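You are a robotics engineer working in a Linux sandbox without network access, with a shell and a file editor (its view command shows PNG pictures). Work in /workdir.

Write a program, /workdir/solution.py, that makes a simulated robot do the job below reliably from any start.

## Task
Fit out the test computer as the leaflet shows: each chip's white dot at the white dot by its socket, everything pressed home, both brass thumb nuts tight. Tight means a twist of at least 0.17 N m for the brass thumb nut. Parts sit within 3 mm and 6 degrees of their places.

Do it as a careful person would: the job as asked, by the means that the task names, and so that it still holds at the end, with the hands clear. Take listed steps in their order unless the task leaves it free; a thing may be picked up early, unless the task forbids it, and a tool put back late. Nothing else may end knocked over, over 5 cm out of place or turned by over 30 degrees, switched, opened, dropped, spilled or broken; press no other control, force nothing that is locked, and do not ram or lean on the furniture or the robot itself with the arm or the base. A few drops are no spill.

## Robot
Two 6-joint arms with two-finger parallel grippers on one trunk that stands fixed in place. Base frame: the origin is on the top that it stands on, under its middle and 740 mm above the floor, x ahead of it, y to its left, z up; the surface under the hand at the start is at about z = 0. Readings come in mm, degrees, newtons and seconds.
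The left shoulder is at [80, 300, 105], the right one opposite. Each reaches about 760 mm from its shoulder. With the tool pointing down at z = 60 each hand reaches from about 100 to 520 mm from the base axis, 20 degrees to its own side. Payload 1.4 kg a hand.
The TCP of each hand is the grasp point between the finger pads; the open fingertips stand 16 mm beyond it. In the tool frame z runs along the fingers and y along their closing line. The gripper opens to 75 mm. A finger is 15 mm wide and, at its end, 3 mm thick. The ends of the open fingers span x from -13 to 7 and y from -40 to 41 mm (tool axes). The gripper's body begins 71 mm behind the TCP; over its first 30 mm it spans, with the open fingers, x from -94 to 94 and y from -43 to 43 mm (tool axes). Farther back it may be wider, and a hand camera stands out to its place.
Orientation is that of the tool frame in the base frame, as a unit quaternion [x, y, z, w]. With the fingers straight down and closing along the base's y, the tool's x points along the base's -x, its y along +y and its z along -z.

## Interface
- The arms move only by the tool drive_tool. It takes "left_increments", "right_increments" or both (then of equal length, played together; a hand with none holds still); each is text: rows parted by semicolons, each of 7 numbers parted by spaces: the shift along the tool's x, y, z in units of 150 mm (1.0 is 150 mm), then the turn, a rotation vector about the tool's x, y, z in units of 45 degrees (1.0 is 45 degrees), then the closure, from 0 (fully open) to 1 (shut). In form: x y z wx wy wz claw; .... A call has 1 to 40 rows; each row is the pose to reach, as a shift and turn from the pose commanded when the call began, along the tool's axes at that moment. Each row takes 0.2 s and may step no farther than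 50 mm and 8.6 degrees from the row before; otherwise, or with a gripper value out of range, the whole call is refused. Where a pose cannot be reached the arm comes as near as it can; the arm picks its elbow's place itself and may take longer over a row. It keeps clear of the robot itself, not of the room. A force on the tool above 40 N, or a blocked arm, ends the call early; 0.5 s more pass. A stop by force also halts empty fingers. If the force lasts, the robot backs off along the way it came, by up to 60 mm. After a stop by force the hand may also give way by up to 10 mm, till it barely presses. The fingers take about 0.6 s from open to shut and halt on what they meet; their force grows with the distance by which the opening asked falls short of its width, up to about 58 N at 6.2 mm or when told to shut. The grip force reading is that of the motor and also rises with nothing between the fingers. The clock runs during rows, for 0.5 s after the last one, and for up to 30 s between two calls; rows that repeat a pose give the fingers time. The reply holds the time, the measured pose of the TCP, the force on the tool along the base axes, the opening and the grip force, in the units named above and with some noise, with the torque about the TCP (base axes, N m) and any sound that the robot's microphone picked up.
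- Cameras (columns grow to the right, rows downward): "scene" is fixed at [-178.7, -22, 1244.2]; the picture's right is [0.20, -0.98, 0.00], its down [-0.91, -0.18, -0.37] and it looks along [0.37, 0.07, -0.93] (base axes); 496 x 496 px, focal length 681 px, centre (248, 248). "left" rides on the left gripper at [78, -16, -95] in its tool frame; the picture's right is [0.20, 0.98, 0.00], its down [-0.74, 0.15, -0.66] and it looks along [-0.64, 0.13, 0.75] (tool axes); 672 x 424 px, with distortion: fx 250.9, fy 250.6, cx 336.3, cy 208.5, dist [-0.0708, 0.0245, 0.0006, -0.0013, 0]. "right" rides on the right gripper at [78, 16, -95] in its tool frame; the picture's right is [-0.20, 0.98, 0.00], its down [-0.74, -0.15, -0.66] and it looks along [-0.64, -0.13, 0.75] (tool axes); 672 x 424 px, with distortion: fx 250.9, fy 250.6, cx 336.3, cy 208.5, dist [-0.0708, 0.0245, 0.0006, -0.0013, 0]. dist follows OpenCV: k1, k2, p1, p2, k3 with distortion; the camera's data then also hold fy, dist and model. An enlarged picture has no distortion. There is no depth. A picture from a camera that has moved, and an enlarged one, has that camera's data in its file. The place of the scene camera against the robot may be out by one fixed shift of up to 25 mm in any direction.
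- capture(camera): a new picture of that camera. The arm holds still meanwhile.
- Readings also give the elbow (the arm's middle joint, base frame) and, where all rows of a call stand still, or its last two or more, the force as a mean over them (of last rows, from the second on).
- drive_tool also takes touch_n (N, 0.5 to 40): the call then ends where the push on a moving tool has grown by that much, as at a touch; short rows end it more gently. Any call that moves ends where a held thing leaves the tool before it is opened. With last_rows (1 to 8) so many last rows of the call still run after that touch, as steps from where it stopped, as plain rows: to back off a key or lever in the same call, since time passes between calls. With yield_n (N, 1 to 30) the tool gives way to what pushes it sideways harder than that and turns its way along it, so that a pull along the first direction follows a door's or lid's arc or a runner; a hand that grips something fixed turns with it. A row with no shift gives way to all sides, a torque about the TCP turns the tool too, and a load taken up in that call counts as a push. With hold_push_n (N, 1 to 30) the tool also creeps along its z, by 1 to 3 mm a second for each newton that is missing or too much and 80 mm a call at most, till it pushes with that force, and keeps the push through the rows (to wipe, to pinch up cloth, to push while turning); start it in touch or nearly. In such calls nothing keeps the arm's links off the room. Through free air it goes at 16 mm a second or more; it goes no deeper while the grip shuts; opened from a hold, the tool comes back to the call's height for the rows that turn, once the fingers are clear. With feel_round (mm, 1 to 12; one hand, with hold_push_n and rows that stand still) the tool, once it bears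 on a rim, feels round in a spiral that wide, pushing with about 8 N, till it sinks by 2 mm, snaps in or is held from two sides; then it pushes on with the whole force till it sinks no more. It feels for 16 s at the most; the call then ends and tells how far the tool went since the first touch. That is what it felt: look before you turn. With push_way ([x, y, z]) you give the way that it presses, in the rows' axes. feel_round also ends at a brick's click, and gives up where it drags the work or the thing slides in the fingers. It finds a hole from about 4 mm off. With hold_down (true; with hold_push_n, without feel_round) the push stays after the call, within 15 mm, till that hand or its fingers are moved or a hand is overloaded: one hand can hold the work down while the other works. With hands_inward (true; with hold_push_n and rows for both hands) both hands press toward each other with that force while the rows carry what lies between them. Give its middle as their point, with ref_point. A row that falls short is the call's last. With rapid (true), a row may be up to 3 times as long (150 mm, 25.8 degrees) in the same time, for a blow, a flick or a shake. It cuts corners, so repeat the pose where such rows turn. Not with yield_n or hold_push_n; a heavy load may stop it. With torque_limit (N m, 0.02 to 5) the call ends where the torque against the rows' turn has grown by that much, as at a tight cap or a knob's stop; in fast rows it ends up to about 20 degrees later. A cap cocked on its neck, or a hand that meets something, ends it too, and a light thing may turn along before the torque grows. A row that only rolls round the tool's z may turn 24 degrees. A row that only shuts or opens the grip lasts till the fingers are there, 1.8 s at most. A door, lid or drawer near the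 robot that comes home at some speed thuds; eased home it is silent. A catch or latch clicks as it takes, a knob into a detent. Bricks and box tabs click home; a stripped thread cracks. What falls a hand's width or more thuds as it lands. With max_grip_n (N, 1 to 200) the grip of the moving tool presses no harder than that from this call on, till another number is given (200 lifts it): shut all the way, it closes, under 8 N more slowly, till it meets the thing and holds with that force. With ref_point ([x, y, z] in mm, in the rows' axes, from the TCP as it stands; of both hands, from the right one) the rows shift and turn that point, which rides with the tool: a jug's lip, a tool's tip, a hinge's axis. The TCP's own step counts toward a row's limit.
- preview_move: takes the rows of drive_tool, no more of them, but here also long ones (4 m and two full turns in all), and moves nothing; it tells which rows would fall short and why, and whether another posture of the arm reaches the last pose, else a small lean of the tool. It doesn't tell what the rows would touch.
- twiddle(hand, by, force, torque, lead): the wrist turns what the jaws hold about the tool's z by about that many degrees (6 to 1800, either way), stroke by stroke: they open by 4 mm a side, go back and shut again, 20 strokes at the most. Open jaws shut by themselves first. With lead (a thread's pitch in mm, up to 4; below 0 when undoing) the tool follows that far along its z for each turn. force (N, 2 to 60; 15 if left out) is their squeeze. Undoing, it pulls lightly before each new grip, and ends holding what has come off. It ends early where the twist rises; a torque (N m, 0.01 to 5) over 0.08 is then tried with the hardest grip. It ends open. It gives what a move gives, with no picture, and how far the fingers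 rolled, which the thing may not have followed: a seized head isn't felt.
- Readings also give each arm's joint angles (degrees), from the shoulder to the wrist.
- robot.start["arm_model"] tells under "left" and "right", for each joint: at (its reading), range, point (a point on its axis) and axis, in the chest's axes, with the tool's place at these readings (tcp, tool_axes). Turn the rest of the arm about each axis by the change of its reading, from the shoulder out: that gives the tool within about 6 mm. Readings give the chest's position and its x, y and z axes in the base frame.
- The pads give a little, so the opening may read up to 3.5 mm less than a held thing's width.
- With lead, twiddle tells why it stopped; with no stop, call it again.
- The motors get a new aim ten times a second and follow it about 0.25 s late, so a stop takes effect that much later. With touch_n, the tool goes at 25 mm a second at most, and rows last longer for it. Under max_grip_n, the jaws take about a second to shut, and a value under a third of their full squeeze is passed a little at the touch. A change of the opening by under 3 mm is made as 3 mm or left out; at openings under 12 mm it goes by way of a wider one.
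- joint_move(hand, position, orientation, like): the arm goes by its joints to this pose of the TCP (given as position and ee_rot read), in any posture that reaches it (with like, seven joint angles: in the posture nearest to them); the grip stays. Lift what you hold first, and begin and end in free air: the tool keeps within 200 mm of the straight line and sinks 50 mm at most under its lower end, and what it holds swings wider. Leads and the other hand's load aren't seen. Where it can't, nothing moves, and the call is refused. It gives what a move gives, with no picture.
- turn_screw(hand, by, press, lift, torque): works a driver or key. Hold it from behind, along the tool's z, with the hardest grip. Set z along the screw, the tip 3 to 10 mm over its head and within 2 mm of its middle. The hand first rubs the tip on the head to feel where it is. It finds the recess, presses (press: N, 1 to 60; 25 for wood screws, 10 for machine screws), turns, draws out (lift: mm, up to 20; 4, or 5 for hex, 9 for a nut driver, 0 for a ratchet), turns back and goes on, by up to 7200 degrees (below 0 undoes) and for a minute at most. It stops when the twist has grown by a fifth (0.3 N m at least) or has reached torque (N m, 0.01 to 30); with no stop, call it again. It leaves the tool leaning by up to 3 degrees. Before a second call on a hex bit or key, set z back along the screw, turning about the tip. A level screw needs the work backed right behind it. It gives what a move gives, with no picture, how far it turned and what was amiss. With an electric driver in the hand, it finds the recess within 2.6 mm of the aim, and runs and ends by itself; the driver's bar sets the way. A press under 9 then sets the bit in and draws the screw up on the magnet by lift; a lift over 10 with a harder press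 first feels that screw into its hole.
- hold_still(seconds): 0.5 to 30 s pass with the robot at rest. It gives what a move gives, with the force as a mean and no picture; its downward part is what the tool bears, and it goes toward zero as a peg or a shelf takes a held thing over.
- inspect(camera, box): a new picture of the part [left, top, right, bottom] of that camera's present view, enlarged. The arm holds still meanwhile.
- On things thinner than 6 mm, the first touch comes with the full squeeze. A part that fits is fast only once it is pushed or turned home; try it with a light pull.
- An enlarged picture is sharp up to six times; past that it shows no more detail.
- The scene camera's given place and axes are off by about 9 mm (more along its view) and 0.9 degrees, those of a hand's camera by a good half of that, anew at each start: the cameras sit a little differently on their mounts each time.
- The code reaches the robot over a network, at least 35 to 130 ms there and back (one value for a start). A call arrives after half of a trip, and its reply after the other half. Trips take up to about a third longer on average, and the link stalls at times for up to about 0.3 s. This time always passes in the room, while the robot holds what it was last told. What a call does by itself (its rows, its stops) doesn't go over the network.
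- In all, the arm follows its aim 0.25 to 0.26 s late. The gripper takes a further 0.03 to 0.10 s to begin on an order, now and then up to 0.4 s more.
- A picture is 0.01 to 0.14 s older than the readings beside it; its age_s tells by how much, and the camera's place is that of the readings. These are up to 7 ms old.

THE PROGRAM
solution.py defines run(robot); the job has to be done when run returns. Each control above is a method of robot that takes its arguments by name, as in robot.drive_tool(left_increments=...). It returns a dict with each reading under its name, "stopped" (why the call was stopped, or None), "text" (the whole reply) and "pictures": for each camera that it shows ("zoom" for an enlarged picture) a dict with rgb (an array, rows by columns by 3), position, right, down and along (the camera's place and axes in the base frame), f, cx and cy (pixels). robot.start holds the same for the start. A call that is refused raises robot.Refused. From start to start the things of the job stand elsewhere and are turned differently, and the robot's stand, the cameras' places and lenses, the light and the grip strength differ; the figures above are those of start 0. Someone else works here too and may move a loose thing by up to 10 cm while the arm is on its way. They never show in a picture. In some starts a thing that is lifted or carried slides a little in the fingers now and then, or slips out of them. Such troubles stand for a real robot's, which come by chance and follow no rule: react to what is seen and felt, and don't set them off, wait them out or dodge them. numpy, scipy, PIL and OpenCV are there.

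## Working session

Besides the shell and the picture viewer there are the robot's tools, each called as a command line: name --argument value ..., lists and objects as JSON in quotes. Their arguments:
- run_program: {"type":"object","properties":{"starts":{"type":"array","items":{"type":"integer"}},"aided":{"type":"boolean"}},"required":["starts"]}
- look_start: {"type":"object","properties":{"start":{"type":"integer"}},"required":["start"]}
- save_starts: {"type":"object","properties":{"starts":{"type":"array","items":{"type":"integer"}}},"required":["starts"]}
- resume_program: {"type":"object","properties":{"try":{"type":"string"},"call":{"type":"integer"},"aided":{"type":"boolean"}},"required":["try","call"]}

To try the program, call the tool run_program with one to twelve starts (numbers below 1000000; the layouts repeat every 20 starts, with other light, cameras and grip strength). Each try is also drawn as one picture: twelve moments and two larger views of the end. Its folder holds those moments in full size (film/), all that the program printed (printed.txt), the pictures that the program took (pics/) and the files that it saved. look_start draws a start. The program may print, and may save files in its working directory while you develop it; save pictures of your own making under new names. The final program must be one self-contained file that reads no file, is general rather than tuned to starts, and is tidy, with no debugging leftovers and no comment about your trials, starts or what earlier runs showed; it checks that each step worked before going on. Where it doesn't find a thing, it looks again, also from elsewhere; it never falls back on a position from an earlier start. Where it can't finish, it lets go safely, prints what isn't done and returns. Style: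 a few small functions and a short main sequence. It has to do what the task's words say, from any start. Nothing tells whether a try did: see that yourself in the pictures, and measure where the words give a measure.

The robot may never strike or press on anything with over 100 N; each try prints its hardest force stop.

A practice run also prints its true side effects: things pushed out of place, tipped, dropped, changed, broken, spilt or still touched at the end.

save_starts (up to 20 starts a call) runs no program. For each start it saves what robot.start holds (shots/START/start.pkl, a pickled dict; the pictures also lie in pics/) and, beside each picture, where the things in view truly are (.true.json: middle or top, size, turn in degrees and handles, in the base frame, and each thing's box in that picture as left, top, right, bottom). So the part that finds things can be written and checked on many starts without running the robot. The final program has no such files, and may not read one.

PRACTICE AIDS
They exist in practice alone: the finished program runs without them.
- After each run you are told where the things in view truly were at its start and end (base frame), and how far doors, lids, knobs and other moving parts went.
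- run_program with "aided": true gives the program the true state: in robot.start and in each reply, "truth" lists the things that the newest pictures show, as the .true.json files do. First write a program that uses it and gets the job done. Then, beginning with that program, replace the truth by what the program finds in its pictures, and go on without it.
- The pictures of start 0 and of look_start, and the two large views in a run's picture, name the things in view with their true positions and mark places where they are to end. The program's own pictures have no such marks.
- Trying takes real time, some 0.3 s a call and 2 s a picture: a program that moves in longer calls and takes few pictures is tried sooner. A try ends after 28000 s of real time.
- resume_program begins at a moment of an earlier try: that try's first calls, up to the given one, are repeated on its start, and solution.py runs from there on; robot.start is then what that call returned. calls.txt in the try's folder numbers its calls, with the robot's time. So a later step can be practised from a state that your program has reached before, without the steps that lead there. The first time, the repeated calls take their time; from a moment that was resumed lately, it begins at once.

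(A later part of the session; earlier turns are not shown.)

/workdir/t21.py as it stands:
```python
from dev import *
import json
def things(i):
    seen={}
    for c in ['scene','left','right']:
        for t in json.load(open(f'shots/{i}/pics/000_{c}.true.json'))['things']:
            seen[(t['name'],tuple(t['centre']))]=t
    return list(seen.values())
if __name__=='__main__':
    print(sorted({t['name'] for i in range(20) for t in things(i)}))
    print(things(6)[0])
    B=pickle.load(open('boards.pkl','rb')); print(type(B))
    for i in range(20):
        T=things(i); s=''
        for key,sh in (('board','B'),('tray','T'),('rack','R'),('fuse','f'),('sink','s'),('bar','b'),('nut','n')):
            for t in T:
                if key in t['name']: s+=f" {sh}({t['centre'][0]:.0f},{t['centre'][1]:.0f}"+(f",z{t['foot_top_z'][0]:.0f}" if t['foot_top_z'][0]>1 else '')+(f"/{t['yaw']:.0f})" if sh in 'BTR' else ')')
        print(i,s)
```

```bash
cd /workdir; cat src/e_plan.py src/f_cell.py
```

```text
# ---------------------------------------------------------------- keeping clear

MARGINS = np.array([1, 4, 12, 42])
MAP_CORNER, MAP_SIZE = np.array([-300, -700]), (1100, 1700)
TUCKED = (-20, 85, 70)
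PARKED = np.array([0, *TUCKED, 90, 0.0])
TIP_SKIN = {side: skin(finger(side)[:1], 2) for side in (-1, 1)}
FINGER_SKIN = {side: skin(finger(side)[1:], 7) for side in (-1, 1)}
BODY_SKIN = skin(PALM + WRIST, 8)


class Relief:
    """The height of whatever stands on the table, widened by each of the margins."""

    def __init__(self, things):
        solids = [carry(thing.pose, corners) for thing in things for corners in thing.shape.corners]
        heights = np.zeros(MAP_SIZE, np.float32)
        for corners in sorted(solids, key=lambda corners: corners[:, 2].max()):
            outline = cv2.convexHull(np.rint(16 * (corners[:, :2] - MAP_CORNER)[:, ::-1]).astype(np.int32))
            cv2.fillConvexPoly(heights, outline, corners[:, 2].max(), shift=4)
        self.maps = np.array([cv2.dilate(heights, np.ones((2 * m - 1,) * 2, np.uint8)) + m - 1 for m in MARGINS])

    def intrusion(self, points, level):
        """How deep the deepest of each set of points lies within the margin of that level."""
        x, y = np.moveaxis(np.clip(np.rint(points[..., :2] - MAP_CORNER).astype(int), 0, np.subtract(MAP_SIZE, 1)), -1, 0)
        return np.maximum(self.maps[level, x, y] - points[..., 2], 0).max(-1)


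def intrusion(arm, joints, relief, opening, load=None, wide=False):
    """For each set of true joint angles: how deep hand, load or arm reach into the relief, or into the robot."""
    tools, (elbow, wrist, centre, motor) = arm.forward(joints), arm.links(joints)
    tips, rest = (np.concatenate([part[side] + (0, side * opening / 2, 0) for side in (-1, 1)]) for part in (TIP_SKIN, FINGER_SKIN))
    fine = tips if load is None else np.r_[tips, load]
    depth = 0
    for points, level in ((fine, 0), (np.r_[rest, BODY_SKIN], 1)):
        placed = points @ tools[:, :3, :3].transpose(0, 2, 1) + tools[:, None, :3, 3]
        depth = np.maximum(depth, relief.intrusion(placed, np.where(wide, 2, level)[..., None]))
    hip = np.array([arm.foot.real, arm.foot.imag, SHOULDER[1]])
    for start, bone, radius in ((hip, elbow - hip, 76), (hip, np.array([[0, 0, -SHOULDER[1]]]), 78)):
        offsets, bone = placed[:, ::3] - start, bone[:, None]
        share = np.clip((offsets * bone).sum(2) / (bone * bone).sum(2), 0, 1)
        depth = np.maximum(depth, radius - norm(offsets - share[..., None] * bone, axis=2).min(1))
    bones = np.stack([elbow + share * (wrist - elbow) for share in np.linspace(0, 1, 5)] + [centre, motor], 1)
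    return np.maximum(depth, relief.intrusion(bones, 3))


def detours(arm, joints):
    """Ways out from a posture, each a list of stops: straight up, then folded back, swung aside or tucked in high."""
    ways = []
    for height in (0, 25, 60, 110):
        higher = arm.inverse(raised(arm.forward(joints), height))
        if np.isnan(higher).any():
            higher = joints - (0, height / 8, 0, 0, 0, 0)
        higher = np.clip(higher, arm.limits[:, 0] + arm.offsets + 2, arm.limits[:, 1] + arm.offsets - 2) if height else joints
        ways += [[higher], [higher, higher - (0, 12, 0, 0, 0, 0)], [higher, np.r_[joints[0], TUCKED, joints[4:]]]]
    aside = [[higher, higher + (swing, 0, 0, 0, 0, 0), np.r_[joints[0] + swing, TUCKED, joints[4:]]] for swing in (-25, 25)]
    return ways + aside + [[higher, np.r_[joints[0], TUCKED, 90, 0]]]


def route(arm, goal, relief, load=None):
    """Stops, as true joint angles, on a clear way to the goal."""
    start = arm.joints + arm.offsets
    ends = arm.forward(np.array([start, goal]))[:, :3, 3]

    @functools.cache
    def fault(a, b):
        joints = np.linspace(a, b, int(abs(np.subtract(b, a) * (1, 1, 1, 0.6, 0.5, 0.4)).max() / 1.5) + 2)
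        away = norm(arm.forward(joints)[:, None, :3, 3] - ends, axis=2).min(1)
        return np.minimum(intrusion(arm, joints, relief, max(arm.width, arm.opening), load, away > 45), 4)[away > 6].sum()

    ways = [[start, *out, *back[::-1], goal] for out in detours(arm, start) for back in detours(arm, goal)]
    least, best = 8 + 8 * min(intrusion(arm, start[None], relief, arm.width, load, True)[0], 4), None
    for way in sorted(ways, key=lambda way: abs(np.diff(way, axis=0))[:, :4].max(1).sum()):
        legs = [(tuple(a), tuple(b)) for a, b in zip(way, way[1:]) if abs(b - a).max() > 1e-6]
        if all(total < least for total in itertools.accumulate(fault(*leg) for leg in legs)):
            least, best = sum(fault(*leg) for leg in legs), [np.array(b) for _, b in legs]
            if least == 0:
                break
    if best is None:
        raise Trouble("there is no clear way")
    return best or [goal]


def viewpoints(arm, target, distances, relief):
    """True joint angles from which the camera sees the target above the fingers, and how steeply it then looks."""
    sight = arm.mount[:3, :3] @ (0, -0.25, 1)
    sight /= norm(sight)
    tools, steepness = [], []
    for bearing, dip, bank, distance in itertools.product(range(0, 360, 20), (40, 55, 70, 85), (-20, 0, 20), distances):
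        tool = flat(0, 0, 0, bearing) @ pose(turn=(bank, 0, 0)) @ pose(turn=(0, 180 + dip - 63, 0))
        tool[:3, 3] = target - tool[:3, :3] @ (arm.mount[:3, 3] + distance * sight)
        tools.append(tool)
        steepness.append(-tool[2, :3] @ sight)
    joints = arm.inverse(np.array(tools))
    rows = np.flatnonzero(arm.slack(joints) > 4)
    rows = rows[intrusion(arm, joints[rows], relief, OPENING, wide=True) == 0] if len(rows) else rows
    return joints[rows], np.array(steepness)[rows]


# ---------------------------------------------------------------- the cell

def corners_of(thing, margin=0.0):
    low, high = thing.shape.bounds[:, 0].min(0) - margin, thing.shape.bounds[:, 1].max(0) + margin
    return carry(thing.pose, list(itertools.product(*zip(low, high))))


def table_tint(picture, board):
    """The colour cast of a picture, from the table round the board."""
    around = [(u, v, 0) for u in range(-380, 381, 20) for v in range(-300, 191, 20) if abs(u) > 135 or abs(v) > 115]
    pixels = picture.pixels(carry(board, around))
    colours = picture.sample(pixels[None])[0][picture.holds(pixels)]
    like = likeness(colours, TABLE)
    tint = np.median(np.exp(colours[like >= np.median(like)]) - DARK, axis=0) / TABLE[:3]
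    return tint / tint.mean()


def find_board(picture, others, middle, span, doubt):
    """The board's pose as this picture has it, and the score of that."""
    best = 0.0, None
    for _, place in itertools.islice(spot(picture, BOARD, flat(*middle, 0, -90), span, 4, 30), 3):
        found = fit(picture, [Thing(BOARD, place)], others, doubt, tries=10, enough=0.65)
        best = max(best, (found.score, found.motion @ place), key=lambda pair: pair[0])
        if best[0] > 0.6:
            break
    return best


class Cell:
    """The two arms and all that is known of the things on the table."""

    def __init__(self, robot):
        self.robot, self.arms = robot, [Arm(robot, side) for side in ("left", "right")]
        self.board, self.holders, self.parts, self.sightings = Thing(BOARD, None), [], [], []
        self.searched = set()
        self.scene = Picture(robot.start["pictures"]["scene"])

    def things(self, *without):
        return [thing for thing in [self.board, *self.holders, *self.parts] if thing.pose is not None and thing not in without]

    def relief(self, arm, *without):
        """What this arm has to keep clear of."""
        other = self.arms[arm is self.arms[0]]
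        bones = [*other.links(PARKED), *carry(other.forward(PARKED), [(-40, 0, -60), (60, 0, -100), (0, 0, 0)])]
        bulk = Shape([(np.concatenate([drum(x, y, 0, z + 50, 130, BLACK)[0] for x, y, z in bones]), BLACK)], 100)
        fixed = [Thing(ROOM, self.board.pose), Thing(STANDS, np.eye(4)), Thing(bulk, np.eye(4))]
        return Relief(self.things(arm.held, *without) + fixed + self.unseen())

    def unseen(self):
        """Room for things that have not been found yet."""
        return [] if len(self.holders) == 2 else [Thing(CLUTTER, self.board.pose)]

    def shift(self, thing, motion):
        """Moves a thing on the table, with the parts that are in it, by the level share of this motion."""
        moved = motion @ thing.pose
        motion = flat(*moved[:2, 3], thing.pose[2, 3], heading(motion[:, 0])) @ pose(-thing.pose[:3, 3])
        for each in [thing] + [part for part in self.parts if part.holder is thing]:
            each.pose = motion @ each.pose
        return motion

    def travel(self, arm, joints):
        if np.isnan(joints).any():
            raise Trouble("a place is out of reach")
        load = None if arm.held is None else carry(arm.held.in_hand, arm.held.kind.skin)
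        stops = route(arm, joints, self.relief(arm), load)
        arm.drift = np.eye(4)
        if not arm.drive(arm.sweep([stop - arm.offsets for stop in stops])):
            raise Trouble("the arm was stopped on its way")

    def try_travel(self, arm, joints):
        with contextlib.suppress(Trouble):
            self.travel(arm, joints)
            return True
        return False

    def take_up(self, arm):
        """Gets the other arm out of the way, and this one ready for work."""
        self.park(self.arms[arm is self.arms[0]])
        if not arm.calibrated:
            self.calibrate(arm)

    def park(self, arm):
        if abs(arm.joints + arm.offsets - PARKED).max() > 6:
            self.travel(arm, PARKED)

    def calibrate(self, arm):
        """Looks at the board and the fingers in many postures, and solves for joint offsets and camera mount."""
        targets = carry(self.board.pose, [(u, v, PCB) for u, v in ((0, 0), (-60, -30), (60, -30), (40, 40))])
        relief = self.relief(arm)
        views = [viewpoints(arm, target, (190, 250, 330), relief)[0] for target in targets]
        choices, taken, seen = np.concatenate(views), [], 0
        cameras = arm.forward(choices) @ arm.mount
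        merit = cameras[:, 2, 3] - 2 * norm(np.cross(cameras[:, :3, 3] - targets[0], cameras[:, :3, :3] @ (0, -0.3, 0.95)), axis=1)
        for _ in range(20):
            taken.append(choices[merit.argmax()])
            merit = norm((choices[:, None] - taken) * (1.5, 1, 1, 1, 1.5, 0.5), axis=2).min(1)
            if not self.try_travel(arm, taken[-1]):
                continue
            if seen < 4:
                arm.grip((OPENING, 45, 20, 60)[seen])
            if self.sight_board(arm, seen):
                seen += 1
                if seen <= 4:
                    self.sight_fingers(arm)
            if seen >= 9:
                arm.calibrated = True
                return
        raise Trouble(f"the {arm.side} camera does not find the board")

    def sight_board(self, arm, seen):
        picture = arm.look(corners_of(self.board, 10 if seen else 150))
        others = arm.hand(picture) + self.things(self.board)
        if seen:
            doubt = (8, 8, 8, 2, 2, 2) if seen < 4 else (3, 3, 3, 0.8, 0.8, 0.8)
            place = self.board.pose
        else:
            doubt, (_, place) = (3, 3, 3, 1, 1, 1), find_board(picture, others, self.board.pose[:2, 3], 220, (8, 8, 8, 2.5, 2.5, 4))
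            if place is None:
                return False
        found = fit(picture, [Thing(BOARD, place)], others, doubt, picture.pose, tries=12, enough=0.65)
        if found.score < 0.5 or found.count < 80:
            return False
        if not seen:
            arm.tint = table_tint(picture, found.motion @ place)
        self.add_sighting(arm, picture, found, place, (0.7, 0.7, 0.7, 0.2, 0.2, 0.2))
        return True

    def sight_fingers(self, arm):
        picture = arm.look(carry(arm.tool, list(itertools.product((7,), (-50, 50), (20, -35)))))
        *fingers, palm = arm.hand(picture)
        found = fit(picture, fingers, [palm] + self.things(), (4, 4, 4, 0.4, 0.4, 0.4), picture.pose, tries=10)
        if found.score > 0.55:
            self.add_sighting(arm, picture, found, palm.pose, (0.1, 0.1, 0.3, 0.02, 0.02, 0.1), False)

    def add_sighting(self, arm, picture, found, place, noise, of_board=True):
        spread = inv(found.weight + 1e-3 * np.eye(6)) + np.diag(np.square(noise))
        seen = inv(picture.pose) @ found.motion @ place
        self.sightings.append((arm, arm.joints, picture.given, inv(seen), np.linalg.cholesky(inv(spread)).T, of_board))
        self.solve()

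    def solve(self):
        """The joint offsets, camera mounts and board pose that suit all sightings best."""
        def misses(values):
            rows = [values[:24] / np.tile([2] * 6 + [4] * 3 + [0.5] * 3, 2)]
            for arm, own in zip(self.arms, values[:24].reshape(2, 12)):
                arm.offsets, arm.camera_error = own[:6], pose(own[6:9], own[9:])
            self.board.pose = flat(*values[24:26], 0, values[26])
            for arm, joints, given, seen, weight, of_board in self.sightings:
                read, true = arm.forward(np.array([joints, joints + arm.offsets]))
                expected = inv(true @ inv(read) @ given @ arm.camera_error) @ self.board.pose if of_board else inv(arm.mount)
                rows.append(weight @ gap(np.eye(4), expected @ seen))
            return np.concatenate(rows)

        now = [np.r_[arm.offsets, gap(np.eye(4), arm.camera_error)] for arm in self.arms]
        start = np.r_[now[0], now[1], self.board.pose[:2, 3], heading(self.board.pose[:, 0])]
        misses(least_squares(misses, start, loss="soft_l1", f_scale=2, ftol=1e-4, max_nfev=12).x)
```

```bash
cd /workdir; cat src/g_survey.py src/h_handle.py
```

```text
# ---------------------------------------------------------------- finding things

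AREA = np.array([(u, v, 0) for u in range(-385, 386, 35) for v in range(-370, 191, 35)])
LOOKOUTS = np.array([(swing, *bend, pitch, yaw, roll) for swing, bend, pitch, yaw, roll in itertools.product(
    range(-140, 141, 20), ((-20, 85), (-15, 120), (0, 90), (15, 90), (25, 60), (35, 60)), (35, 60, 83), (70, 90, 110), (-100, -50, 0, 50, 100))])


def missing(cell):
    """The holders and kinds of parts that are yet to be found."""
    known = Counter(FUSE if part.kind is LYING_FUSE else part.kind for part in cell.parts)
    wanted = Counter(kind for kind, _ in SEATS) - known
    return [shape for shape in (TRAY, RACK) if all(holder.shape is not shape for holder in cell.holders)] + list(wanted.elements())


def in_view(arm, cameras, points):
    """For each camera pose and point, from 0 to 1: how well the point shows past the fingers."""
    offsets = points - cameras[:, None, :3, 3]
    x, y, z = np.moveaxis(offsets @ cameras[:, :3, :3], -1, 0)
    distance, (wide, high) = norm(offsets, axis=2), arm.lens.centre / arm.lens.f * 0.9
    shown = (abs(x) < wide * z) & (abs(y) < high * z) & ((y < -0.15 * z) | (abs(x) > 0.8 * z))
    return shown * np.clip((520 - distance) / 120, 0, 1) * np.clip(-offsets[..., 2] / distance / 0.2 - 2.8, 0, 1)


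def resting(relief, part, eye):
    """The poses along the line of sight in which a part would rest on what is there, the nearest to this one first."""
    ray = part.pose[:3, 3] - eye
    shifts = np.outer(np.arange(-25, 25, 0.25), ray / -ray[2])
    sunk = np.r_[False, relief.intrusion(carry(part.pose, part.kind.skin) + shifts[1:, None], 0) > 0.3, True]
    return [pose(shift) @ part.pose for shift in sorted(shifts[np.diff(sunk.astype(int)) > 0], key=norm)]


def overlap(part, other):
    points, bounds = carry(inv(other.pose) @ part.pose, part.kind.skin), other.shape.bounds
    return np.all((points > bounds[:, 0].min(0) - 0.5) & (points < bounds[:, 1].max(0) + 0.5), axis=1).mean() > 0.1


def admit(cell, part):
    """Adds a part to the known ones, if such a one is missing and there is room for it."""
    if (FUSE if part.kind is LYING_FUSE else part.kind) in missing(cell) and not any(overlap(part, other) for other in cell.parts):
        log("FOUND", part.kind.name, "stock" if part.holder else "loose", gap(np.eye(4), inv(part.holder.pose) @ part.pose if part.holder else part.pose))
        cell.parts.append(part)


def middle_of(kind):
    return pose(kind.shape.bounds[0].mean(0))


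def fit_holder(cell, arm, holder, doubt):
    picture = arm.look(corners_of(holder, 3 * doubt))
    found = fit(picture, [holder, Thing(COVER[holder.shape], holder.pose)], arm.hand(picture) + cell.things(holder),
                (doubt, doubt, 0.5, 0.3, 0.3, doubt * 0.6), tries=10, enough=0.8)
    return picture, found


def find_holder(cell, arm, holder, least):
    _, found = fit_holder(cell, arm, holder, 7)
    if found.score > least and found.count > 150:
        cell.shift(holder, found.motion)
        cell.holders.append(holder)


def find_stock(cell, arm, holder, least):
    """Looks for the missing parts in the places that this holder has for them."""
    picture, found = fit_holder(cell, arm, holder, 3)
    if found.score < 0.65 or found.count < 100:
        return
    picture.pose = cell.shift(holder, found.motion) @ inv(found.motion) @ picture.pose
    others, wanted = arm.hand(picture) + cell.things(), missing(cell)
    guesses = [Part(kind, holder.pose @ place, holder) for kind, place in STOCK[holder.shape] if kind in wanted]
    fits = [(fit(picture, [part], others, PLAY[holder.shape]), part) for part in guesses]
    for found, part in sorted(fits, key=lambda pair: -pair[0].score):
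        part.pose = found.motion @ part.pose
        if found.score > least and found.count > 40 and right_colour(picture, part, arm.hand(picture) + cell.things()):
            log("score", part.kind.name, found.score, found.count)
            admit(cell, part)


def fit_loose(cell, arm, picture, part, guesses):
    """Gives the part the pose that fits best, from guesses with their doubt and its frame, either way round.

    Tells the score, and by how much the other way round falls short of it."""
    others, middle, ways = arm.hand(picture) + cell.things(part), middle_of(part.kind), []
    for turn in (0, 180) if part.kind in (LYING_FUSE, *CHIPS) else (0,):
        fits = []
        for guess, doubt, frame in guesses:
            guess = guess @ middle @ flat(0, 0, 0, turn) @ inv(middle)
            found = fit(picture, [Thing(part.shape, guess)], others, doubt, frame, 8, 0.85)
            fits.append((found.score * (found.count > 25), found.motion @ guess))
        ways.append(max(fits, key=lambda pair: pair[0]))
    score, part.pose = max(ways, key=lambda pair: pair[0])
    log("score", part.kind.name, [round(way[0], 2) for way in ways], gap(np.eye(4), part.pose))
    return score * right_colour(picture, part, others), abs(score - (min(way[0] for way in ways) if ways[1:] else 0))


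def in_full_view(arm, picture, part):
    pixels = picture.pixels(carry(part.pose, part.kind.skin))
    return np.mean(picture.holds(pixels) & (cast(picture, pixels, arm.hand(picture))[2] < 0)) > 0.85


def find_loose(cell, arm, part, least):
    """Looks closely at a place where a part may lie: flat on the table, else on or against another thing."""
    picture, relief, middle = arm.look(corners_of(part, 15)), Relief(cell.things()), middle_of(part.kind)
    span, part.seen_from = 0.6 * np.ptp(part.kind.skin, axis=0).max() + 15, picture.pose[:3, 3]
    _, part.pose = next(spot(picture, part.shape, part.pose @ flat(*middle[:2, 3]), span, 0.7), (0, part.pose))
    if in_full_view(arm, picture, part):
        guesses = [(guess, (3, 3, 3, *[12 if guess[2, 3] > 1 else 0.5] * 2, 6), guess @ middle) for guess in resting(relief, part, part.seen_from)[:3]]
        if fit_loose(cell, arm, picture, part, guesses)[0] > least - 0.2:
            part.pose = resting(relief, part, part.seen_from)[0]
            admit(cell, part)


def parallax(part, eyes):
    """The sine of the angle between the first line of sight to a part and those from these places."""
    first, rays = part.seen_from - part.pose[:3, 3], eyes - part.pose[:3, 3]
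    return norm(np.cross(first, rays), axis=-1) / norm(first) / norm(rays, axis=-1)


def confirm(cell, arm, part, least):
    """A second look at a loose part, from elsewhere, tells how far off along the first line of sight it lies."""
    picture, middle = arm.look(corners_of(part, 15)), part.pose @ middle_of(part.kind)
    if not in_full_view(arm, picture, part):
        return
    frame = pose(middle[:3, 3], Rotation.align_vectors([part.seen_from - middle[:3, 3]], [(0, 0, 1)])[0].as_rotvec(degrees=True))
    relief = Relief(cell.things(part))
    alone = relief.intrusion(carry(raised(part.pose, -part.pose[2, 3]), part.kind.skin), 1) <= MARGINS[1] + 2 and part.pose[2, 3] < 1
    guess = (part.pose, (4, 4, 2, 0.5, 0.5, 4), middle) if alone else (part.pose, (1.5, 1.5, 7, 8, 8, 8), frame)
    score, lead = fit_loose(cell, arm, picture, part, [guess])
    if score < least - 0.25:
        log("DROPPED", part.kind.name)
        cell.parts.remove(part)
        return
    rest = resting(relief, part, picture.pose[:3, 3])[0]
    part.pose = rest if alone or norm(gap(rest, part.pose)) < 2.5 else part.pose
    part.seen_from = None if lead > 0.1 else picture.pose[:3, 3]
    log("CONFIRMED", part.kind.name, alone, gap(np.eye(4), part.pose))


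def candidates(cell, arm, picture, shape, turn):
    """Likely places on the table that no known thing accounts for."""
    screens = arm.hand(picture) + [Thing(ROOM, cell.board.pose), Thing(STANDS, np.eye(4))]
    for score, place in itertools.islice(spot(picture, shape, cell.board.pose @ flat(0, -90), 480, 2, turn), 30):
        middle = carry(place, shape.bounds[0].mean(0))
        near = norm(carry(cell.board.pose, AREA) - middle, axis=1).min() < 35 and norm(middle - picture.pose[:3, 3]) < 520
        _, paint, (seen,) = cast(picture, picture.pixels(middle[None]), screens + cell.things())
        on_top = seen >= len(screens) and score > 0.3 and likeness(np.log(paint[0, :3] + DARK), shape.paints[0]) < 0.3
        if score > 0.15 and near and (seen < 0 or on_top):
            log("candidate", score, middle, seen)
            yield place


def unsure(cell):
    return [part for part in cell.parts if part.seen_from is not None]


def lacking(cell):
    """The known holders that may hold a missing part."""
    return [holder for holder in cell.holders if any(kind in missing(cell) for kind, _ in STOCK[holder.shape])]


def search(cell, arm, least):
    """Looks for all that is missing in the present view; a fit has to have about the least score."""
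    picture = arm.true_view(arm.robot.inspect(camera=arm.side, box=[0, 0, *map(int, arm.lens.size)])["pictures"]["zoom"])
    found = fit(picture, [cell.board], arm.hand(picture) + cell.things(cell.board), (2, 2, 2, 0.7, 0.7, 0.7), picture.pose, 4)
    if found.score > 0.5 and found.count > 60:
        arm.drift, picture.pose = inv(found.motion) @ arm.drift, inv(found.motion) @ picture.pose
    for shape in (RACK, TRAY):
        for place in itertools.islice(candidates(cell, arm, picture, shape, 45), 3 * (shape in missing(cell))):
            if shape in missing(cell):
                find_holder(cell, arm, Thing(shape, place), least)
    for holder in cell.holders:
        shown = in_view(arm, picture.pose[None], carry(holder.pose, holder.shape.points[::20])).mean()
        if shown > 0.7 or (shown > 0.3 and holder in lacking(cell)):
            find_stock(cell, arm, holder, least)
        if shown > 0.7:
            cell.searched.add(holder.shape)
    for part in unsure(cell):
        if in_view(arm, picture.pose[None], part.pose[None, :3, 3]) > 0.7 and parallax(part, picture.pose[:3, 3]) > 0.3:
            confirm(cell, arm, part, least)
    for kind in (BAR, SINK, NUT, FUSE, *CHIPS * (TRAY in cell.searched)):
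        loose = LYING_FUSE if kind is FUSE else kind
        for place in itertools.islice(candidates(cell, arm, picture, loose.shape, 90), 3 * (kind in missing(cell))):
            if kind in missing(cell):
                find_loose(cell, arm, Part(loose, place), least)


def survey(cell, enough, around):
    """Looks over the table from one place after another, first around this point, till enough() holds."""
    points = carry(cell.board.pose, AREA)
    need = 0.1 + np.exp(-(norm(points - around, axis=1) / 250) ** 2)
    lookouts = list(itertools.product(cell.arms, LOOKOUTS))
    cameras = np.concatenate([arm.forward(LOOKOUTS) @ arm.mount for arm in cell.arms])
    views, eyes, fresh = in_view(cell.arms[0], cameras, points), cameras[:, :3, 3], np.ones(len(cameras))
    for count in range(20):
        if enough() and not unsure(cell):
            return
        focus = sum(0.8 ** count * (norm(points - holder.pose[:3, 3], axis=1) < 100) for holder in lacking(cell))
        merit = views @ (need + focus) * (not enough())
        for part in unsure(cell):
            shown = in_view(cell.arms[0], cameras, corners_of(part, 15)).min(1) * np.clip(parallax(part, eyes) / 0.15 - 2, 0, 1)
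            merit += shown * 2000 / norm(eyes - part.pose[:3, 3], axis=1)
        merit *= fresh * np.repeat([1 if arm.calibrated else 0.3 for arm in cell.arms], len(LOOKOUTS))
        reliefs = {arm: cell.relief(arm) for arm in cell.arms}
        best = next(k for k in np.argsort(-merit) if intrusion(lookouts[k][0], lookouts[k][1][None], reliefs[lookouts[k][0]], OPENING, wide=True)[0] == 0)
        arm, joints = lookouts[best]
        fresh *= 1 - np.exp(-(norm(eyes - eyes[best], axis=1) / 30) ** 2)
        cell.take_up(arm)
        if cell.try_travel(arm, joints):
            log("LOOKOUT", arm.side, joints)
            search(cell, arm, max(0.8 - 0.02 * count, 0.6))
            need *= 1 - 0.75 * views[best]


# ---------------------------------------------------------------- picking and placing

def grips(kind):
    """Tool poses, in the part's frame, that take it across from above; and a cost for each."""
    tools, costs = [], []
    for turn, tilt, offset in itertools.product((0, 180), (0, -10, 10, -20, 20, -30, 30, -38, -46), kind.offsets):
        tool = flat(0, 0, 0, turn) @ pose(turn=(0, 180 + tilt, 0))
        pad, tips = carry(tool, (1 - 6 * np.clip(tilt / 25, -1, 1), 0, 16)), carry(tool, [(7, 0, 16), (-5, 0, 16)])
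        tools.append(flat(offset - pad[0], kind.middle, kind.bite - tips[:, 2].min()) @ tool)
        costs.append(abs(tilt) / 10 + abs(offset) / 8)
    return np.array(tools), np.array(costs)


def lean(in_fuse):
    """The angle from a fuse's axis to the tool's, about their closing line."""
    return np.degrees(np.arctan2(in_fuse[..., 0, 2], -in_fuse[..., 2, 2]))


def upright(in_fuse):
    """The tool's pose in a fuse's frame once the fuse has been swung in line with it."""
    return FUSE_HEAD @ pose(turn=(0, lean(in_fuse), 0)) @ inv(FUSE_HEAD) @ in_fuse


def hurdle(arm, tools, relief, opening):
    """For each row of tool poses: a cost for nearing joint limits; infinite where one of them can't be taken."""
    cost = np.zeros(len(tools))
    for column in tools.transpose(1, 0, 2, 3):
        joints = arm.inverse(column)
        slack = arm.slack(joints)
        cost = np.maximum(cost, np.where(slack > 2, 8 / np.maximum(slack, 2), np.inf))
        rows = np.flatnonzero(np.isfinite(cost))
        if len(rows):
            cost[rows[intrusion(arm, joints[rows], relief, opening) > 0.5]] = np.inf
    return cost


@dataclass
class Move:
    """A part's pose, as turned to suit the grip, and the pose to which that arm can carry it."""
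    cost: float
    arm: Arm
    part: Part
    start: np.ndarray
    grip: np.ndarray
    goal: np.ndarray


def plan(arm, relief, part, goal, kind=None):
    """The best way for this arm to carry a part to a goal: a seat for that kind, else a place on the table."""
    takes, costs = grips(part.kind)
    puts, way = takes, [flat(0, 0, height) for height in (0, 12, 24)]
    starts = [part.pose @ flat(0, 0, 0, turn) for turn in part.kind.turns]
    taking = np.array([hurdle(arm, start @ np.array(way) @ takes[:, None], relief, part.kind.width + 10) for start in starts])
    if kind:
        way = [flat(0, 0, kind.depth + height) for height in (-2, 3, 14)]
        way += [flat(0, 0, kind.depth, -turn) for turn in (50, 100) if kind is NUT]
    if kind is FUSE and part.kind is LYING_FUSE:
        leans = abs(lean(inv(LIE) @ takes))
        puts, costs = np.array([upright(inv(LIE) @ take) for take in takes]), np.where(leans < 60, leans / 20, np.inf)
    goals = [goal @ flat(0, 0, 0, turn) for turn in (kind or part.kind).turns]
    putting = np.array([hurdle(arm, end @ np.array(way) @ puts[:, None], relief, part.kind.width + 6) for end in goals])
    total = costs + taking.min(0) + putting.min(0) + 2 * (not arm.calibrated)
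    best = total.argmin()
    return Move(total[best], arm, part, starts[taking[:, best].argmin()], takes[best], goals[putting[:, best].argmin()])


def sight(cell, arm, anchor, points, doubt=(2, 2, 2, 0.6, 0.6, 0.6)):
    """Looks at these points and learns from the anchor, a thing that stands still, where the tool truly is."""
    if arm.held:
        arm.held.pose = arm.tool @ arm.held.in_hand
        points = [*points, *corners_of(arm.held, 4)]
    picture = arm.look(points)
    found = fit(picture, [anchor], arm.hand(picture) + cell.things(anchor), doubt, flat(*np.mean(points, 0)), 8)
    if found.score < 0.45:
        raise Trouble("things are not where they were")
    arm.drift, picture.pose = inv(found.motion) @ arm.drift, inv(found.motion) @ picture.pose
    return picture


def see_part(cell, arm, part, doubt):
    if part.holder is None:
        return sight(cell, arm, part, corners_of(part, 2.5 * doubt), (doubt, doubt, 2, 0.6, 0.6, doubt))
    picture = sight(cell, arm, part.holder, corners_of(part, 30), (doubt, doubt, 2, 0.6, 0.6, doubt / 2))
    play = (0.5, 0.3, 0.1, 1, 0.1, 0.3) if part.holder.shape is RACK else (doubt, 0.5, 0.1, 0.2, 0.2, 1)
    found = fit(picture, [part], arm.hand(picture) + cell.things(part), play, tries=6)
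    if found.score < 0.35:
        raise Trouble(f"the {part.kind.name} is not where it was")
    part.pose = found.motion @ part.pose


def between_pads(kind, in_hand):
    """The pose in the hand once the pads have centred and squared the part."""
    side = np.sign(in_hand[1, 1])
    squared = np.eye(4)
    squared[:3, :3] = Rotation.align_vectors([(0, side, 0)], [in_hand[:3, 1]])[0].as_matrix() @ in_hand[:3, :3]
    centre = (0, kind.middle, kind.bite)
    squared[:3, 3] = carry(in_hand, centre) * (1, 0, 1) - carry(squared, centre)
    return squared


def see_held(cell, arm, picture):
    """The pose of the held part by this picture, allowing for a slide in the fingers."""
    part = arm.held
    part.pose = arm.tool @ part.in_hand
    others, pads = arm.hand(picture) + cell.things(part), arm.tool @ flat(0, 0, 12)
    firm = fit(picture, [part], others, (0.3, 0.7, 0.3, 1, 0.3, 1), pads, 4)
    slid = fit(picture, [part], others, (2, 0.7, 2.5, 1, 5, 1), pads, 10, 0.9)
    if slid.score > firm.score + 0.1:
        log("SLID", firm.score, slid.score)
        part.in_hand, firm = inv(arm.tool) @ slid.motion @ part.pose, slid
    part.pose = firm.motion @ part.pose
    return firm.score


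def pick(cell, move):
    arm, part, grip = move.arm, move.part, move.grip
    part.pose = move.start
    arm.grip(part.kind.width + 14)
    cell.travel(arm, arm.inverse(raised(part.pose @ grip, 24)))
    see_part(cell, arm, part, 4)
    arm.settle(raised(part.pose @ grip, 11), tries=1)
    see_part(cell, arm, part, 1)
    arm.settle(raised(part.pose @ grip, 5), within=0.8)
    arm.slide((0, 0, -5), 2)
    see_part(cell, arm, part, 1)
    arm.grip(0, 50)
    arm.held, part.in_hand = part, between_pads(part.kind, inv(arm.tool) @ part.pose)
    log("gripped", gap(part.in_hand, inv(grip)), arm.width)
    arm.slide((0, 0, 24))


def around(seat):
    return carry(seat, list(itertools.product((-40, 40), (-30, 30), (0,))))


def line_up(cell, arm, seat, hover):
    part, goal = arm.held, raised(seat, hover)
    for attempt in range(5):
        see_held(cell, arm, sight(cell, arm, cell.board, around(seat)))
        feet = corners_of(part)[::2]
        miss = carry(goal @ inv(part.pose), feet) - feet
        log("miss", gap(part.pose, goal), "in hand", gap(arm.tool @ part.in_hand, part.pose))
        if norm(miss * (1, 1, 0.4), axis=1).max() < 0.7:
            return
        arm.settle(goal @ inv(part.pose) @ arm.tool, carry(inv(arm.tool), feet), 0.55)


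def stand_up(cell, arm, seat):
    """Swings a fuse that was picked up lying into line with the fingers, with its blades against the holder's side."""
    part, length = arm.held, FUSE_HEAD[2, 3]
    angle = np.radians(lean(inv(part.in_hand)))
    side, reach = np.sign(angle), length * abs(np.sin(angle))
    wall, hold = seat @ flat(side * 4.35, 0, 0.5), upright(inv(part.in_hand))

    def head_at(away, leaning):
        """The tool's pose with the fuse's head that far from the wall, and as high as if it leaned by so much."""
        return wall @ flat(side * away, 0, np.sqrt(length ** 2 - leaning ** 2) - length) @ hold

    cell.travel(arm, arm.inverse(raised(head_at(reach + 4, reach), 16)))
    see_held(cell, arm, sight(cell, arm, cell.board, around(seat)))
    hold = upright(inv(part.pose) @ arm.tool)
    arm.settle(raised(head_at(reach + 4, reach), 9), within=1)
    arm.follow([head_at(reach + 4, reach)])
    arm.grip(0, 3)
    for push in range(6, 48, 3):
        away = side * (inv(wall) @ arm.tool @ inv(hold))[0, 3]
        log(push, away, arm.force, arm.width, truth("fuse"))
        if away < 3:
            break
        arm.follow([head_at(reach - push, min(away + 3, reach))])
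    arm.follow([head_at(away - 4, min(abs(away) + 3, reach))])
    arm.grip(0, 50)
    log(truth("fuse"), arm.force)
    part.in_hand = inv(hold)
    picture = sight(cell, arm, cell.board, around(seat))
    others, touch = arm.hand(picture) + cell.things(part), wall @ flat(0, 0, 2.5)
    guesses = [touch @ pose(turn=(0, side * to, 0)) @ flat(0, 0, -3) for to in (0, -15, 15, 30)]
    fits = [(fit(picture, [Thing(FUSE.shape, guess)], others, (0.15, 1, 2.5, 1, 7, 1), touch, 8, 0.8), guess) for guess in guesses]
    found, guess = max(fits, key=lambda pair: pair[0].score)
    part.in_hand = inv(arm.tool) @ found.motion @ guess
    log("stood", lean(inv(part.in_hand)), gap(inv(hold), part.in_hand))
    arm.slide(seat[:3, :3] @ (side * 7, 0, 14))
```

```bash
cd /workdir; cat core.py dev.py chk.py solution.py
```

```text
import glob,os,sys
exec(compile(''.join(open(f).read() for f in sorted(glob.glob('/workdir/src/[a-z]_*.py'))),'/workdir/all.py','exec'))
import pickle,json,time
np.set_printoptions(precision=2,suppress=True,linewidth=200)
def loadpic(f):
    p=json.load(open(f[:-4]+'.json')); p['rgb']=cv2.imread(f)[...,::-1].copy(); return mkpic(p)
def mkpic(p):
    p=dict(p)
    if 'dist' in p:
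        K=np.array([[p['f'],0,p['cx']-.5],[0,p['fy'],p['cy']-.5],[0,0,1]]);K2=K.copy();K2[1,1]=p['f']
        p['rgb']=cv2.undistort(p['rgb'],K,np.array(p['dist']),None,K2)
    return Picture(p)
def overlay(pic,things,others=[],s=1,crop=False,im=None):
    if im is None: im=cv2.resize(pic.rgb[...,::-1],None,fx=s,fy=s,interpolation=cv2.INTER_CUBIC)
    e=visible_edges(pic,things,others,1500)
    if len(e.points):
        px,n,off,st=edge_evidence(pic,e,e.points,e.tangents,1)
        for (u,v),g in zip(px,st.max(1)):
            u,v=int((u+.5)*s),int((v+.5)*s); im[v:v+1+(s>1),u:u+1+(s>1)]=(0,255,255) if g>0.2 else (0,0,255)
        if crop:
            a=np.maximum((px.min(0)-25)*s,0).astype(int);b=((px.max(0)+25)*s).astype(int); im=im[a[1]:b[1],a[0]:b[0]]
    return im
def sheet(ims,cols,f='/workdir/v/a.png',size=None):
    if size: ims=[cv2.resize(i,None,fx=min(size[0]/i.shape[1],size[1]/i.shape[0]),fy=min(size[0]/i.shape[1],size[1]/i.shape[0]),interpolation=cv2.INTER_AREA) for i in ims]
    H=max(i.shape[0] for i in ims);W=max(i.shape[1] for i in ims)
    M=np.zeros((-(-len(ims)//cols)*H,cols*W,3),np.uint8)
    for k,i in enumerate(ims):
        r,c=divmod(k,cols); M[r*H:r*H+i.shape[0],c*W:c*W+i.shape[1]]=i
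    cv2.imwrite(f,M)
def label(im,t):
    im=np.ascontiguousarray(im); cv2.putText(im,t,(3,14),0,0.5,(0,0,0),3); cv2.putText(im,t,(3,14),0,0.5,(255,255,255),1); return im
def out(*a): print(*a,file=open('log.txt','a'))
"""development harness: wraps the robot, logs every fit"""
import core, io, traceback
from core import *
G=core.__dict__
def shape_names():
    return _shape_names()
@functools.cache
def _shape_names():
    N={}
    for k,v in G.items():
        if isinstance(v,(Shape,G.get('Kind',Shape))): N[id(v)]=(k,)
        if hasattr(v,'shape') and isinstance(v.shape,Shape): N[id(v.shape)]=(k,'shape')
        if k in('FINGERS','CARDS','COVER'):
            for kk,vv in (enumerate(v.values()) if k=='COVER' else v.items() if isinstance(v,dict) else enumerate(v)):
                N[id(vv)]=(k,'[]',kk)
                if hasattr(vv,'shape'): N[id(vv.shape)]=(k,'[]s',kk)
    return N
class Pk(pickle.Pickler):
    def __init__(s,f): super().__init__(f); s.N=shape_names()
    def persistent_id(s,o):
        if isinstance(o,Robot): return ('robot',)
        if type(o).__name__=='Picture' and not getattr(o,'_raw',0): return ('pic',getattr(o,'call',0),getattr(o,'cam','left'),o.pose,o.given,getattr(o,'tint',1.0))
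        return s.N.get(id(o))
class Un(pickle.Unpickler):
    def __init__(s,f,run,robot=None): super().__init__(f); s.run=run; s.robot=robot; s.cache={}
    def persistent_load(s,p):
        if p[0]=='robot': return s.robot
        if p[0]=='pic': return LazyPic(s.run,*p[1:]) if s.robot is None else LazyPic(s.run,*p[1:]).get()
        v=G[p[0]]
        if p[0]=='COVER': v=list(v.values())
        return v if len(p)==1 else v.shape if p[1]=='shape' else v[p[2]] if p[1]=='[]' else v[p[2]].shape
@functools.cache
def pic_index(run): return [(f[:-5]+'.png',json.load(open(f))) for f in sorted(glob.glob(f'{run}/pics/???_*.json')) if 'true' not in f]
def pic_file(run,cam,given,call):
    if not call:
        f=f'{run}/pics/000_{cam}.png'
        return f if os.path.exists(f) else sorted(glob.glob(f"/workdir/runs/*_start{run.split('_start')[1]}/pics/000_{cam}.png"))[0]
    L=[(f,d) for f,d in pic_index(run) if f.endswith(cam+'.png') and abs(np.array(d['position'])-given[:3,3]).max()<.01 and abs(np.array(d['along'])-given[:3,2]).max()<2e-4]
    if isinstance(call,tuple): L=[(f,d) for f,d in L if (d['f'],d['cx'],d['cy'],d.get('age_s'))==call[1:]]
    if not L:
        for other in sorted(glob.glob(f"/workdir/runs/*_start{run.split('_start')[1]}"))[::-1]:
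            if os.path.basename(other)<os.path.basename(run): return pic_file(other,cam,given,call)
    return L[0][0]
class LazyPic:
    def __init__(s,*a): s.a=a; s.call=a[1]
    def get(s):
        run,call,cam,P,given,tint=s.a; f=pic_file(run,cam,given,call)
        d=json.load(open(f[:-4]+'.json')); d['rgb']=cv2.imread(f)[...,::-1].copy(); p=Picture(d,tint); p.pose,p.given=P,given; p.call,p.cam,p.tint=call,cam,tint; return p
def dump(o,f):
    with open(f,'wb') as h: Pk(h).dump(o)
def undump(run,f,robot=None): return Un(open(f'{run}/{f}','rb'),run,robot).load()
class Robot:
    def __init__(s,r): s.r=r; s.start=r.start; s.Refused=r.Refused; s.n=0; s.p=0; s.t=0; s.real=0; s.truth=r.start.get('truth')
    def __getattr__(s,name):
        def call(**kw):
            t=time.time(); s.n+=1; s.p+=1+(name=='inspect'); o=getattr(s.r,name)(**kw); s.real+=time.time()-t; s.t=o.get('t',s.t); s.last=o
            for c,p in o.get('pictures',{}).items(): p['call'],p['cam']=(s.n,p['f'],p['cx'],p['cy'],p.get('age_s')),c
            if o.get('truth'): s.truth=o['truth']
            if o.get('stopped') or 'out of reach' in o.get('text','') or (name in ('twiddle',) or 'feel_round' in kw) or 'ound' in o.get('text',''):
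                log('  REPLY',name,{k:v for k,v in kw.items() if 'incr' not in k},'|',o.get('stopped'),'|',' / '.join(l for l in o['text'].split('\n') if not any(l.strip().startswith(w) for w in SKIP))[:420])
            return o
        return call
SKIP=('t:','left_','right_','chest','stopped')
ROBOT=[None]; FITS=[]
def log(*a): R=ROBOT[0]; out('%4d %6.0f'%(R.n,R.t) if R else '',*a)
G['log']=log
_init=Picture.__init__
def init(s,data,tint=1.0):
    _init(s,data,tint); s.call=data.get('call',0); s.cam=data.get('cam','scene' if data['rgb'].shape[1]==496 else 'left'); s.tint=tint
Picture.__init__=init
_fit=fit
def name_of(t): return getattr(getattr(t,'kind',None),'name',None) or (shape_names().get(id(t.shape)) or ('?',))[0]
def fit(picture,things,others,doubt,frame=None,tries=1,enough=0.75):
    t=time.time(); f=_fit(picture,things,others,doubt,frame,tries,enough)
    if ROBOT[0] and not (sys._getframe(1).f_code.co_name=='find_stock' and f.score<0.5):
        cp=lambda L:[Thing(x.shape,x.pose.copy()) for x in L]
        FITS.append(dict(pic=picture,things=cp(things),others=cp(others),doubt=doubt,frame=frame,tries=tries,enough=enough,motion=f.motion,score=f.score,count=f.count,name=name_of(things[0]),by=sys._getframe(1).f_code.co_name))
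        log('   fit#%d'%(len(FITS)-1),FITS[-1]['by'],FITS[-1]['name'],'%.2f n=%d'%(f.score,f.count),gap(things[0].pose,f.motion@things[0].pose).round(1),'%.1fs'%(time.time()-t))
        FITS[-1]['pic']=light(picture)
    return f
def light(p):
    q=Picture.__new__(Picture); q.__dict__={k:v for k,v in p.__dict__.items() if k not in('log','rgb')}; return q
G['fit']=fit
CELL=[None]; _cinit=Cell.__init__
def cinit(s,*a): _cinit(s,*a); CELL[0]=s
Cell.__init__=cinit
_route=route
def route(arm,goal,relief,load=None):
    try: return _route(arm,goal,relief,load)
    except Trouble: log('NO ROUTE',arm.side,arm.joints+arm.offsets,goal); raise
G['route']=route
DRIVES=[]; _drive=Arm.drive
def drive(s,path,**kw):
    ok=_drive(s,path,**kw); DRIVES.append(dict(n=ROBOT[0].n,side=s.side,told=s.inverse(s.told),joints=s.joints,force=s.force,torque=np.array(s.reply[s.side+'_wrist_torque']),kw=kw,ok=ok,offsets=s.offsets.copy())); return ok
Arm.drive=drive
def truth(name):
    return [(t['centre'],t['foot_top_z'],t['yaw'],t['tilt']) for t in (ROBOT[0].truth or []) if name in t['name']]
G['truth']=truth
def checkpoint(): dump(CELL[0],'cell_%d.pkl'%ROBOT[0].n); log('CHECKPOINT')
def resume(robot,run,n):
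    run='/workdir/runs/'+run; robot.n=n; cell=CELL[0]=undump(run,'cell_%d.pkl'%n,robot)
    cell.searched=getattr(cell,'searched',set())
    for a in cell.arms: a.read(robot.start); a.drift=getattr(a,'drift',np.eye(4))
    return cell
def side_view(cell,arm,name):
    other=cell.arms[arm is cell.arms[0]]; part=arm.held
    T=flat(270,-110 if arm.side=='right' else 110,135)@pose(turn=(0,170,0)); cell.travel(arm,arm.inverse(T)); part.pose=arm.tool@part.in_hand
    target=carry(part.pose,(0,0,part.kind.height/3)); J,st=viewpoints(other,target,(260,),Relief(cell.things(part)+[Thing(ROOM,cell.board.pose)])); C=other.forward(J)@other.mount
    k=np.argmax(abs((C[:,:3,3]-target)@part.pose[:3,1])/norm(C[:,:3,3]-target,axis=1)-norm(C[:,:3,3]-target,axis=1)/1000)
    home=other.inverse(other.told); other.drive(other.sweep([J[k]-other.offsets])); p=other.look(corners_of(part,20)); dump((light(p),part,arm.fingers(arm.tool)),name+'.pkl'); other.drive(other.sweep([home]))
def harness(robot,body):
    R=ROBOT[0]=Robot(robot); t=time.time(); c=time.process_time()
    try: body(R)
    except Exception: s=traceback.format_exc(); log(s); print(s[-700:])
    finally:
        dump(FITS,'fits.pkl'); dump(DRIVES,'drives.pkl'); dump(CELL[0],'cell.pkl'); print('calls',R.n,'robot s %.0f real %.0f (in calls %.0f) cpu %.0f'%(R.t,time.time()-t,R.real,time.process_time()-c))
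def show(run,idx,cols=3,size=(560,354),crop=False,f='/workdir/v/a.png',refit=False):
    F=undump(run,'fits.pkl'); ims=[]
    for i in idx:
        d=F[i]; p=d['pic'].get(); m,s=d['motion'],d['score']
        if refit: r=_fit(p,d['things'],d['others'],d['doubt'],d['frame'],d['tries'],d['enough']); m,s=r.motion,r.score
        ims.append(label(overlay(p,[Thing(t.shape,m@t.pose) for t in d['things']],d['others'],2 if size[0]>680 or crop else 1,crop),f"#{i} c{p.call[0] if p.call else 0} {d['name']} {s:.2f}"))
    sheet(ims,cols,f,size)
def true_pose(t):
    c=np.array(t['centre']); return flat(c[0],c[1],t['foot_top_z'][0],t['yaw'])
KINDS={'processor chip':PROCESSOR,'video chip':VIDEO,'test rom chip':ROM,'clock chip':CLOCK,'heat sink':SINK,'blade fuse':FUSE,'memory module':MEMORY,'red plug-in card':CARDS[0],'yellow plug-in card':CARDS[1],'blue plug-in card':CARDS[2],'card clamp bar':BAR,'brass thumb nut':NUT}
def setup6(robot,arms=('left',)):
    cell=Cell(robot); cell.board.pose=find_board(cell.scene,[],(300,100),450,(10,10,.3,.1,.1,4))[1]
    for arm in cell.arms:
        if arm.side in arms:
            cell.calibrate(arm)
            if len(arms)>1: park(cell,arm)
    C=cell.board.pose@inv(flat(315,30,0,-90))@flat(0,2)
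    return parts6(cell)
def parts6(cell):
    C=cell.board.pose@inv(flat(315,30,0,-90))@flat(0,2)
    tray,rack=cell.holders=[Thing(TRAY,C@flat(248,262,0,-93)@flat(6.5,23.7)),Thing(RACK,C@flat(240,-208,0,-89)@flat(2.5,0))]
    L=[(PROCESSOR,flat(203,226,11.5,-93)),(VIDEO,flat(295,262,11.5,87)),(ROM,flat(251,290,11.5,-93)),(ROM,flat(207,300,11.5,87)),(CLOCK,flat(248,222,11.5,-93)),(SINK,flat(459,330,0,49)),(BAR,flat(451,63,0,92)),(NUT,flat(456,-52)),(NUT,flat(434,-195))]
    L+=[(LYING_FUSE,flat(x,y,0,a+90)@flat(-8.3,0)) for x,y,a in ((151,112,65),(147,27,143))]
    cell.parts=[Part(k,C@T,tray if i<5 else None) for i,(k,T) in enumerate(L)]
    cell.parts+=[Part(MEMORY,rack.pose@pose((0,-95+28*k,7.5),(2,0,0)),rack) for k in range(4)]+[Part(CARDS[c],rack.pose@pose((0,25+34*k,7.5),(1.5,0,0)),rack) for k,c in enumerate((0,2,1))]
    return cell
def park(cell,arm): cell.travel(arm,np.array([0,-20,85,70,90,0.]))
def show2(items,cols=4,size=(500,316),crop=True):
    ims=[]
    for run,i in items:
        run=glob.glob(f'/workdir/runs/{run}')[0]; d=fits_of(run)[i]; p=d['pic'].get()
        im=overlay(p,[Thing(t.shape,d['motion']@t.pose) for t in d['things']],d['others'],2 if crop else 1,crop)
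        k=min(size[0]/im.shape[1],size[1]/im.shape[0]); ims.append(label(cv2.resize(im,None,fx=k,fy=k,interpolation=cv2.INTER_AREA if k<1 else cv2.INTER_CUBIC),f"{run.split('start')[1]}#{i} {d['name']} {d['score']:.2f}"))
    sheet(ims,cols)
@functools.cache
def fits_of(run): return undump(run,'fits.pkl')
"""compare the surveyed parts with the truth"""
from dev import *
from t21 import things
import sys
NAMES={v:k for k,v in KINDS.items()}; NAMES[LYING_FUSE]='blade fuse'
def compare(cell,s):
    T=things(s%20); rows=[]
    for p in cell.parts:
        c=corners_of(p).mean(0); L=[t for t in T if t['name']==NAMES[p.kind]]
        if L:
            t=min(L,key=lambda t:norm(np.array(t['centre'])-c))
            if p.kind is not NUT or norm(t['centre']-c)<30: rows.append((p,c,t))
    A=np.array([c[0]+1j*c[1] for _,c,_ in rows]); B=np.array([t['centre'][0]+1j*t['centre'][1] for _,_,t in rows]); ok=abs(A-B)<25
    a,b=A[ok]-A[ok].mean(),B[ok]-B[ok].mean(); r=np.sum(b*a.conj()); r/=abs(r); E=(A-A[ok].mean())*r+B[ok].mean()-B
    o=''
    for (p,c,t),e in zip(rows,E):
        dy=(heading(p.pose[:,0])+np.degrees(np.angle(r))-t['yaw']-{LYING_FUSE:90,BAR:90}.get(p.kind,0)); per={NUT:1,SINK:180,BAR:180}.get(p.kind,360); dy=(dy+per/2)%per-per/2
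        tilt=np.degrees(np.arccos(min(p.pose[2,2],1))); tt=abs(t['tilt']-90) if p.kind is LYING_FUSE else t['tilt']
        if abs(e)>3 or abs(c[2]-t['centre'][2])>1.5 or abs(dy)>4 or abs(tilt-tt)>5: o+=f" | {p.kind.name} xy {abs(e):.0f} z {c[2]-t['centre'][2]:.1f} yaw {dy:.0f} tilt {tilt:.0f}/{tt}"
    return o
if __name__=='__main__':
  for run in sorted(glob.glob(f'runs/{sys.argv[1]}_start*')):
    f=sorted(glob.glob(run+'/cell_*.pkl'),key=lambda f:int(f.split('_')[-1][:-4]))[1]
    cell=undump(run,os.path.basename(f)); s=int(run.split('start')[1]); L=open(run+'/log.txt').read()
    print(s,os.path.basename(f),'views',L.count('LOOKOUT left'),L.count('LOOKOUT right'),compare(cell,s))
import sys; sys.path.insert(0,'/workdir')
from dev import *
def body(robot):
    cell=Cell(robot); cell.board.pose=find_board(cell.scene,[],(300,100),450,(10,10,.3,.1,.1,4))[1]
    left,right=cell.arms
    cell.take_up(left); checkpoint()
    survey(cell,lambda: not missing(cell),cell.board.pose[:3,3])
    checkpoint(); print([getattr(k,'name',None) or name_of(Thing(k,None)) for k in missing(cell)])
def run(robot): harness(robot,body)
```

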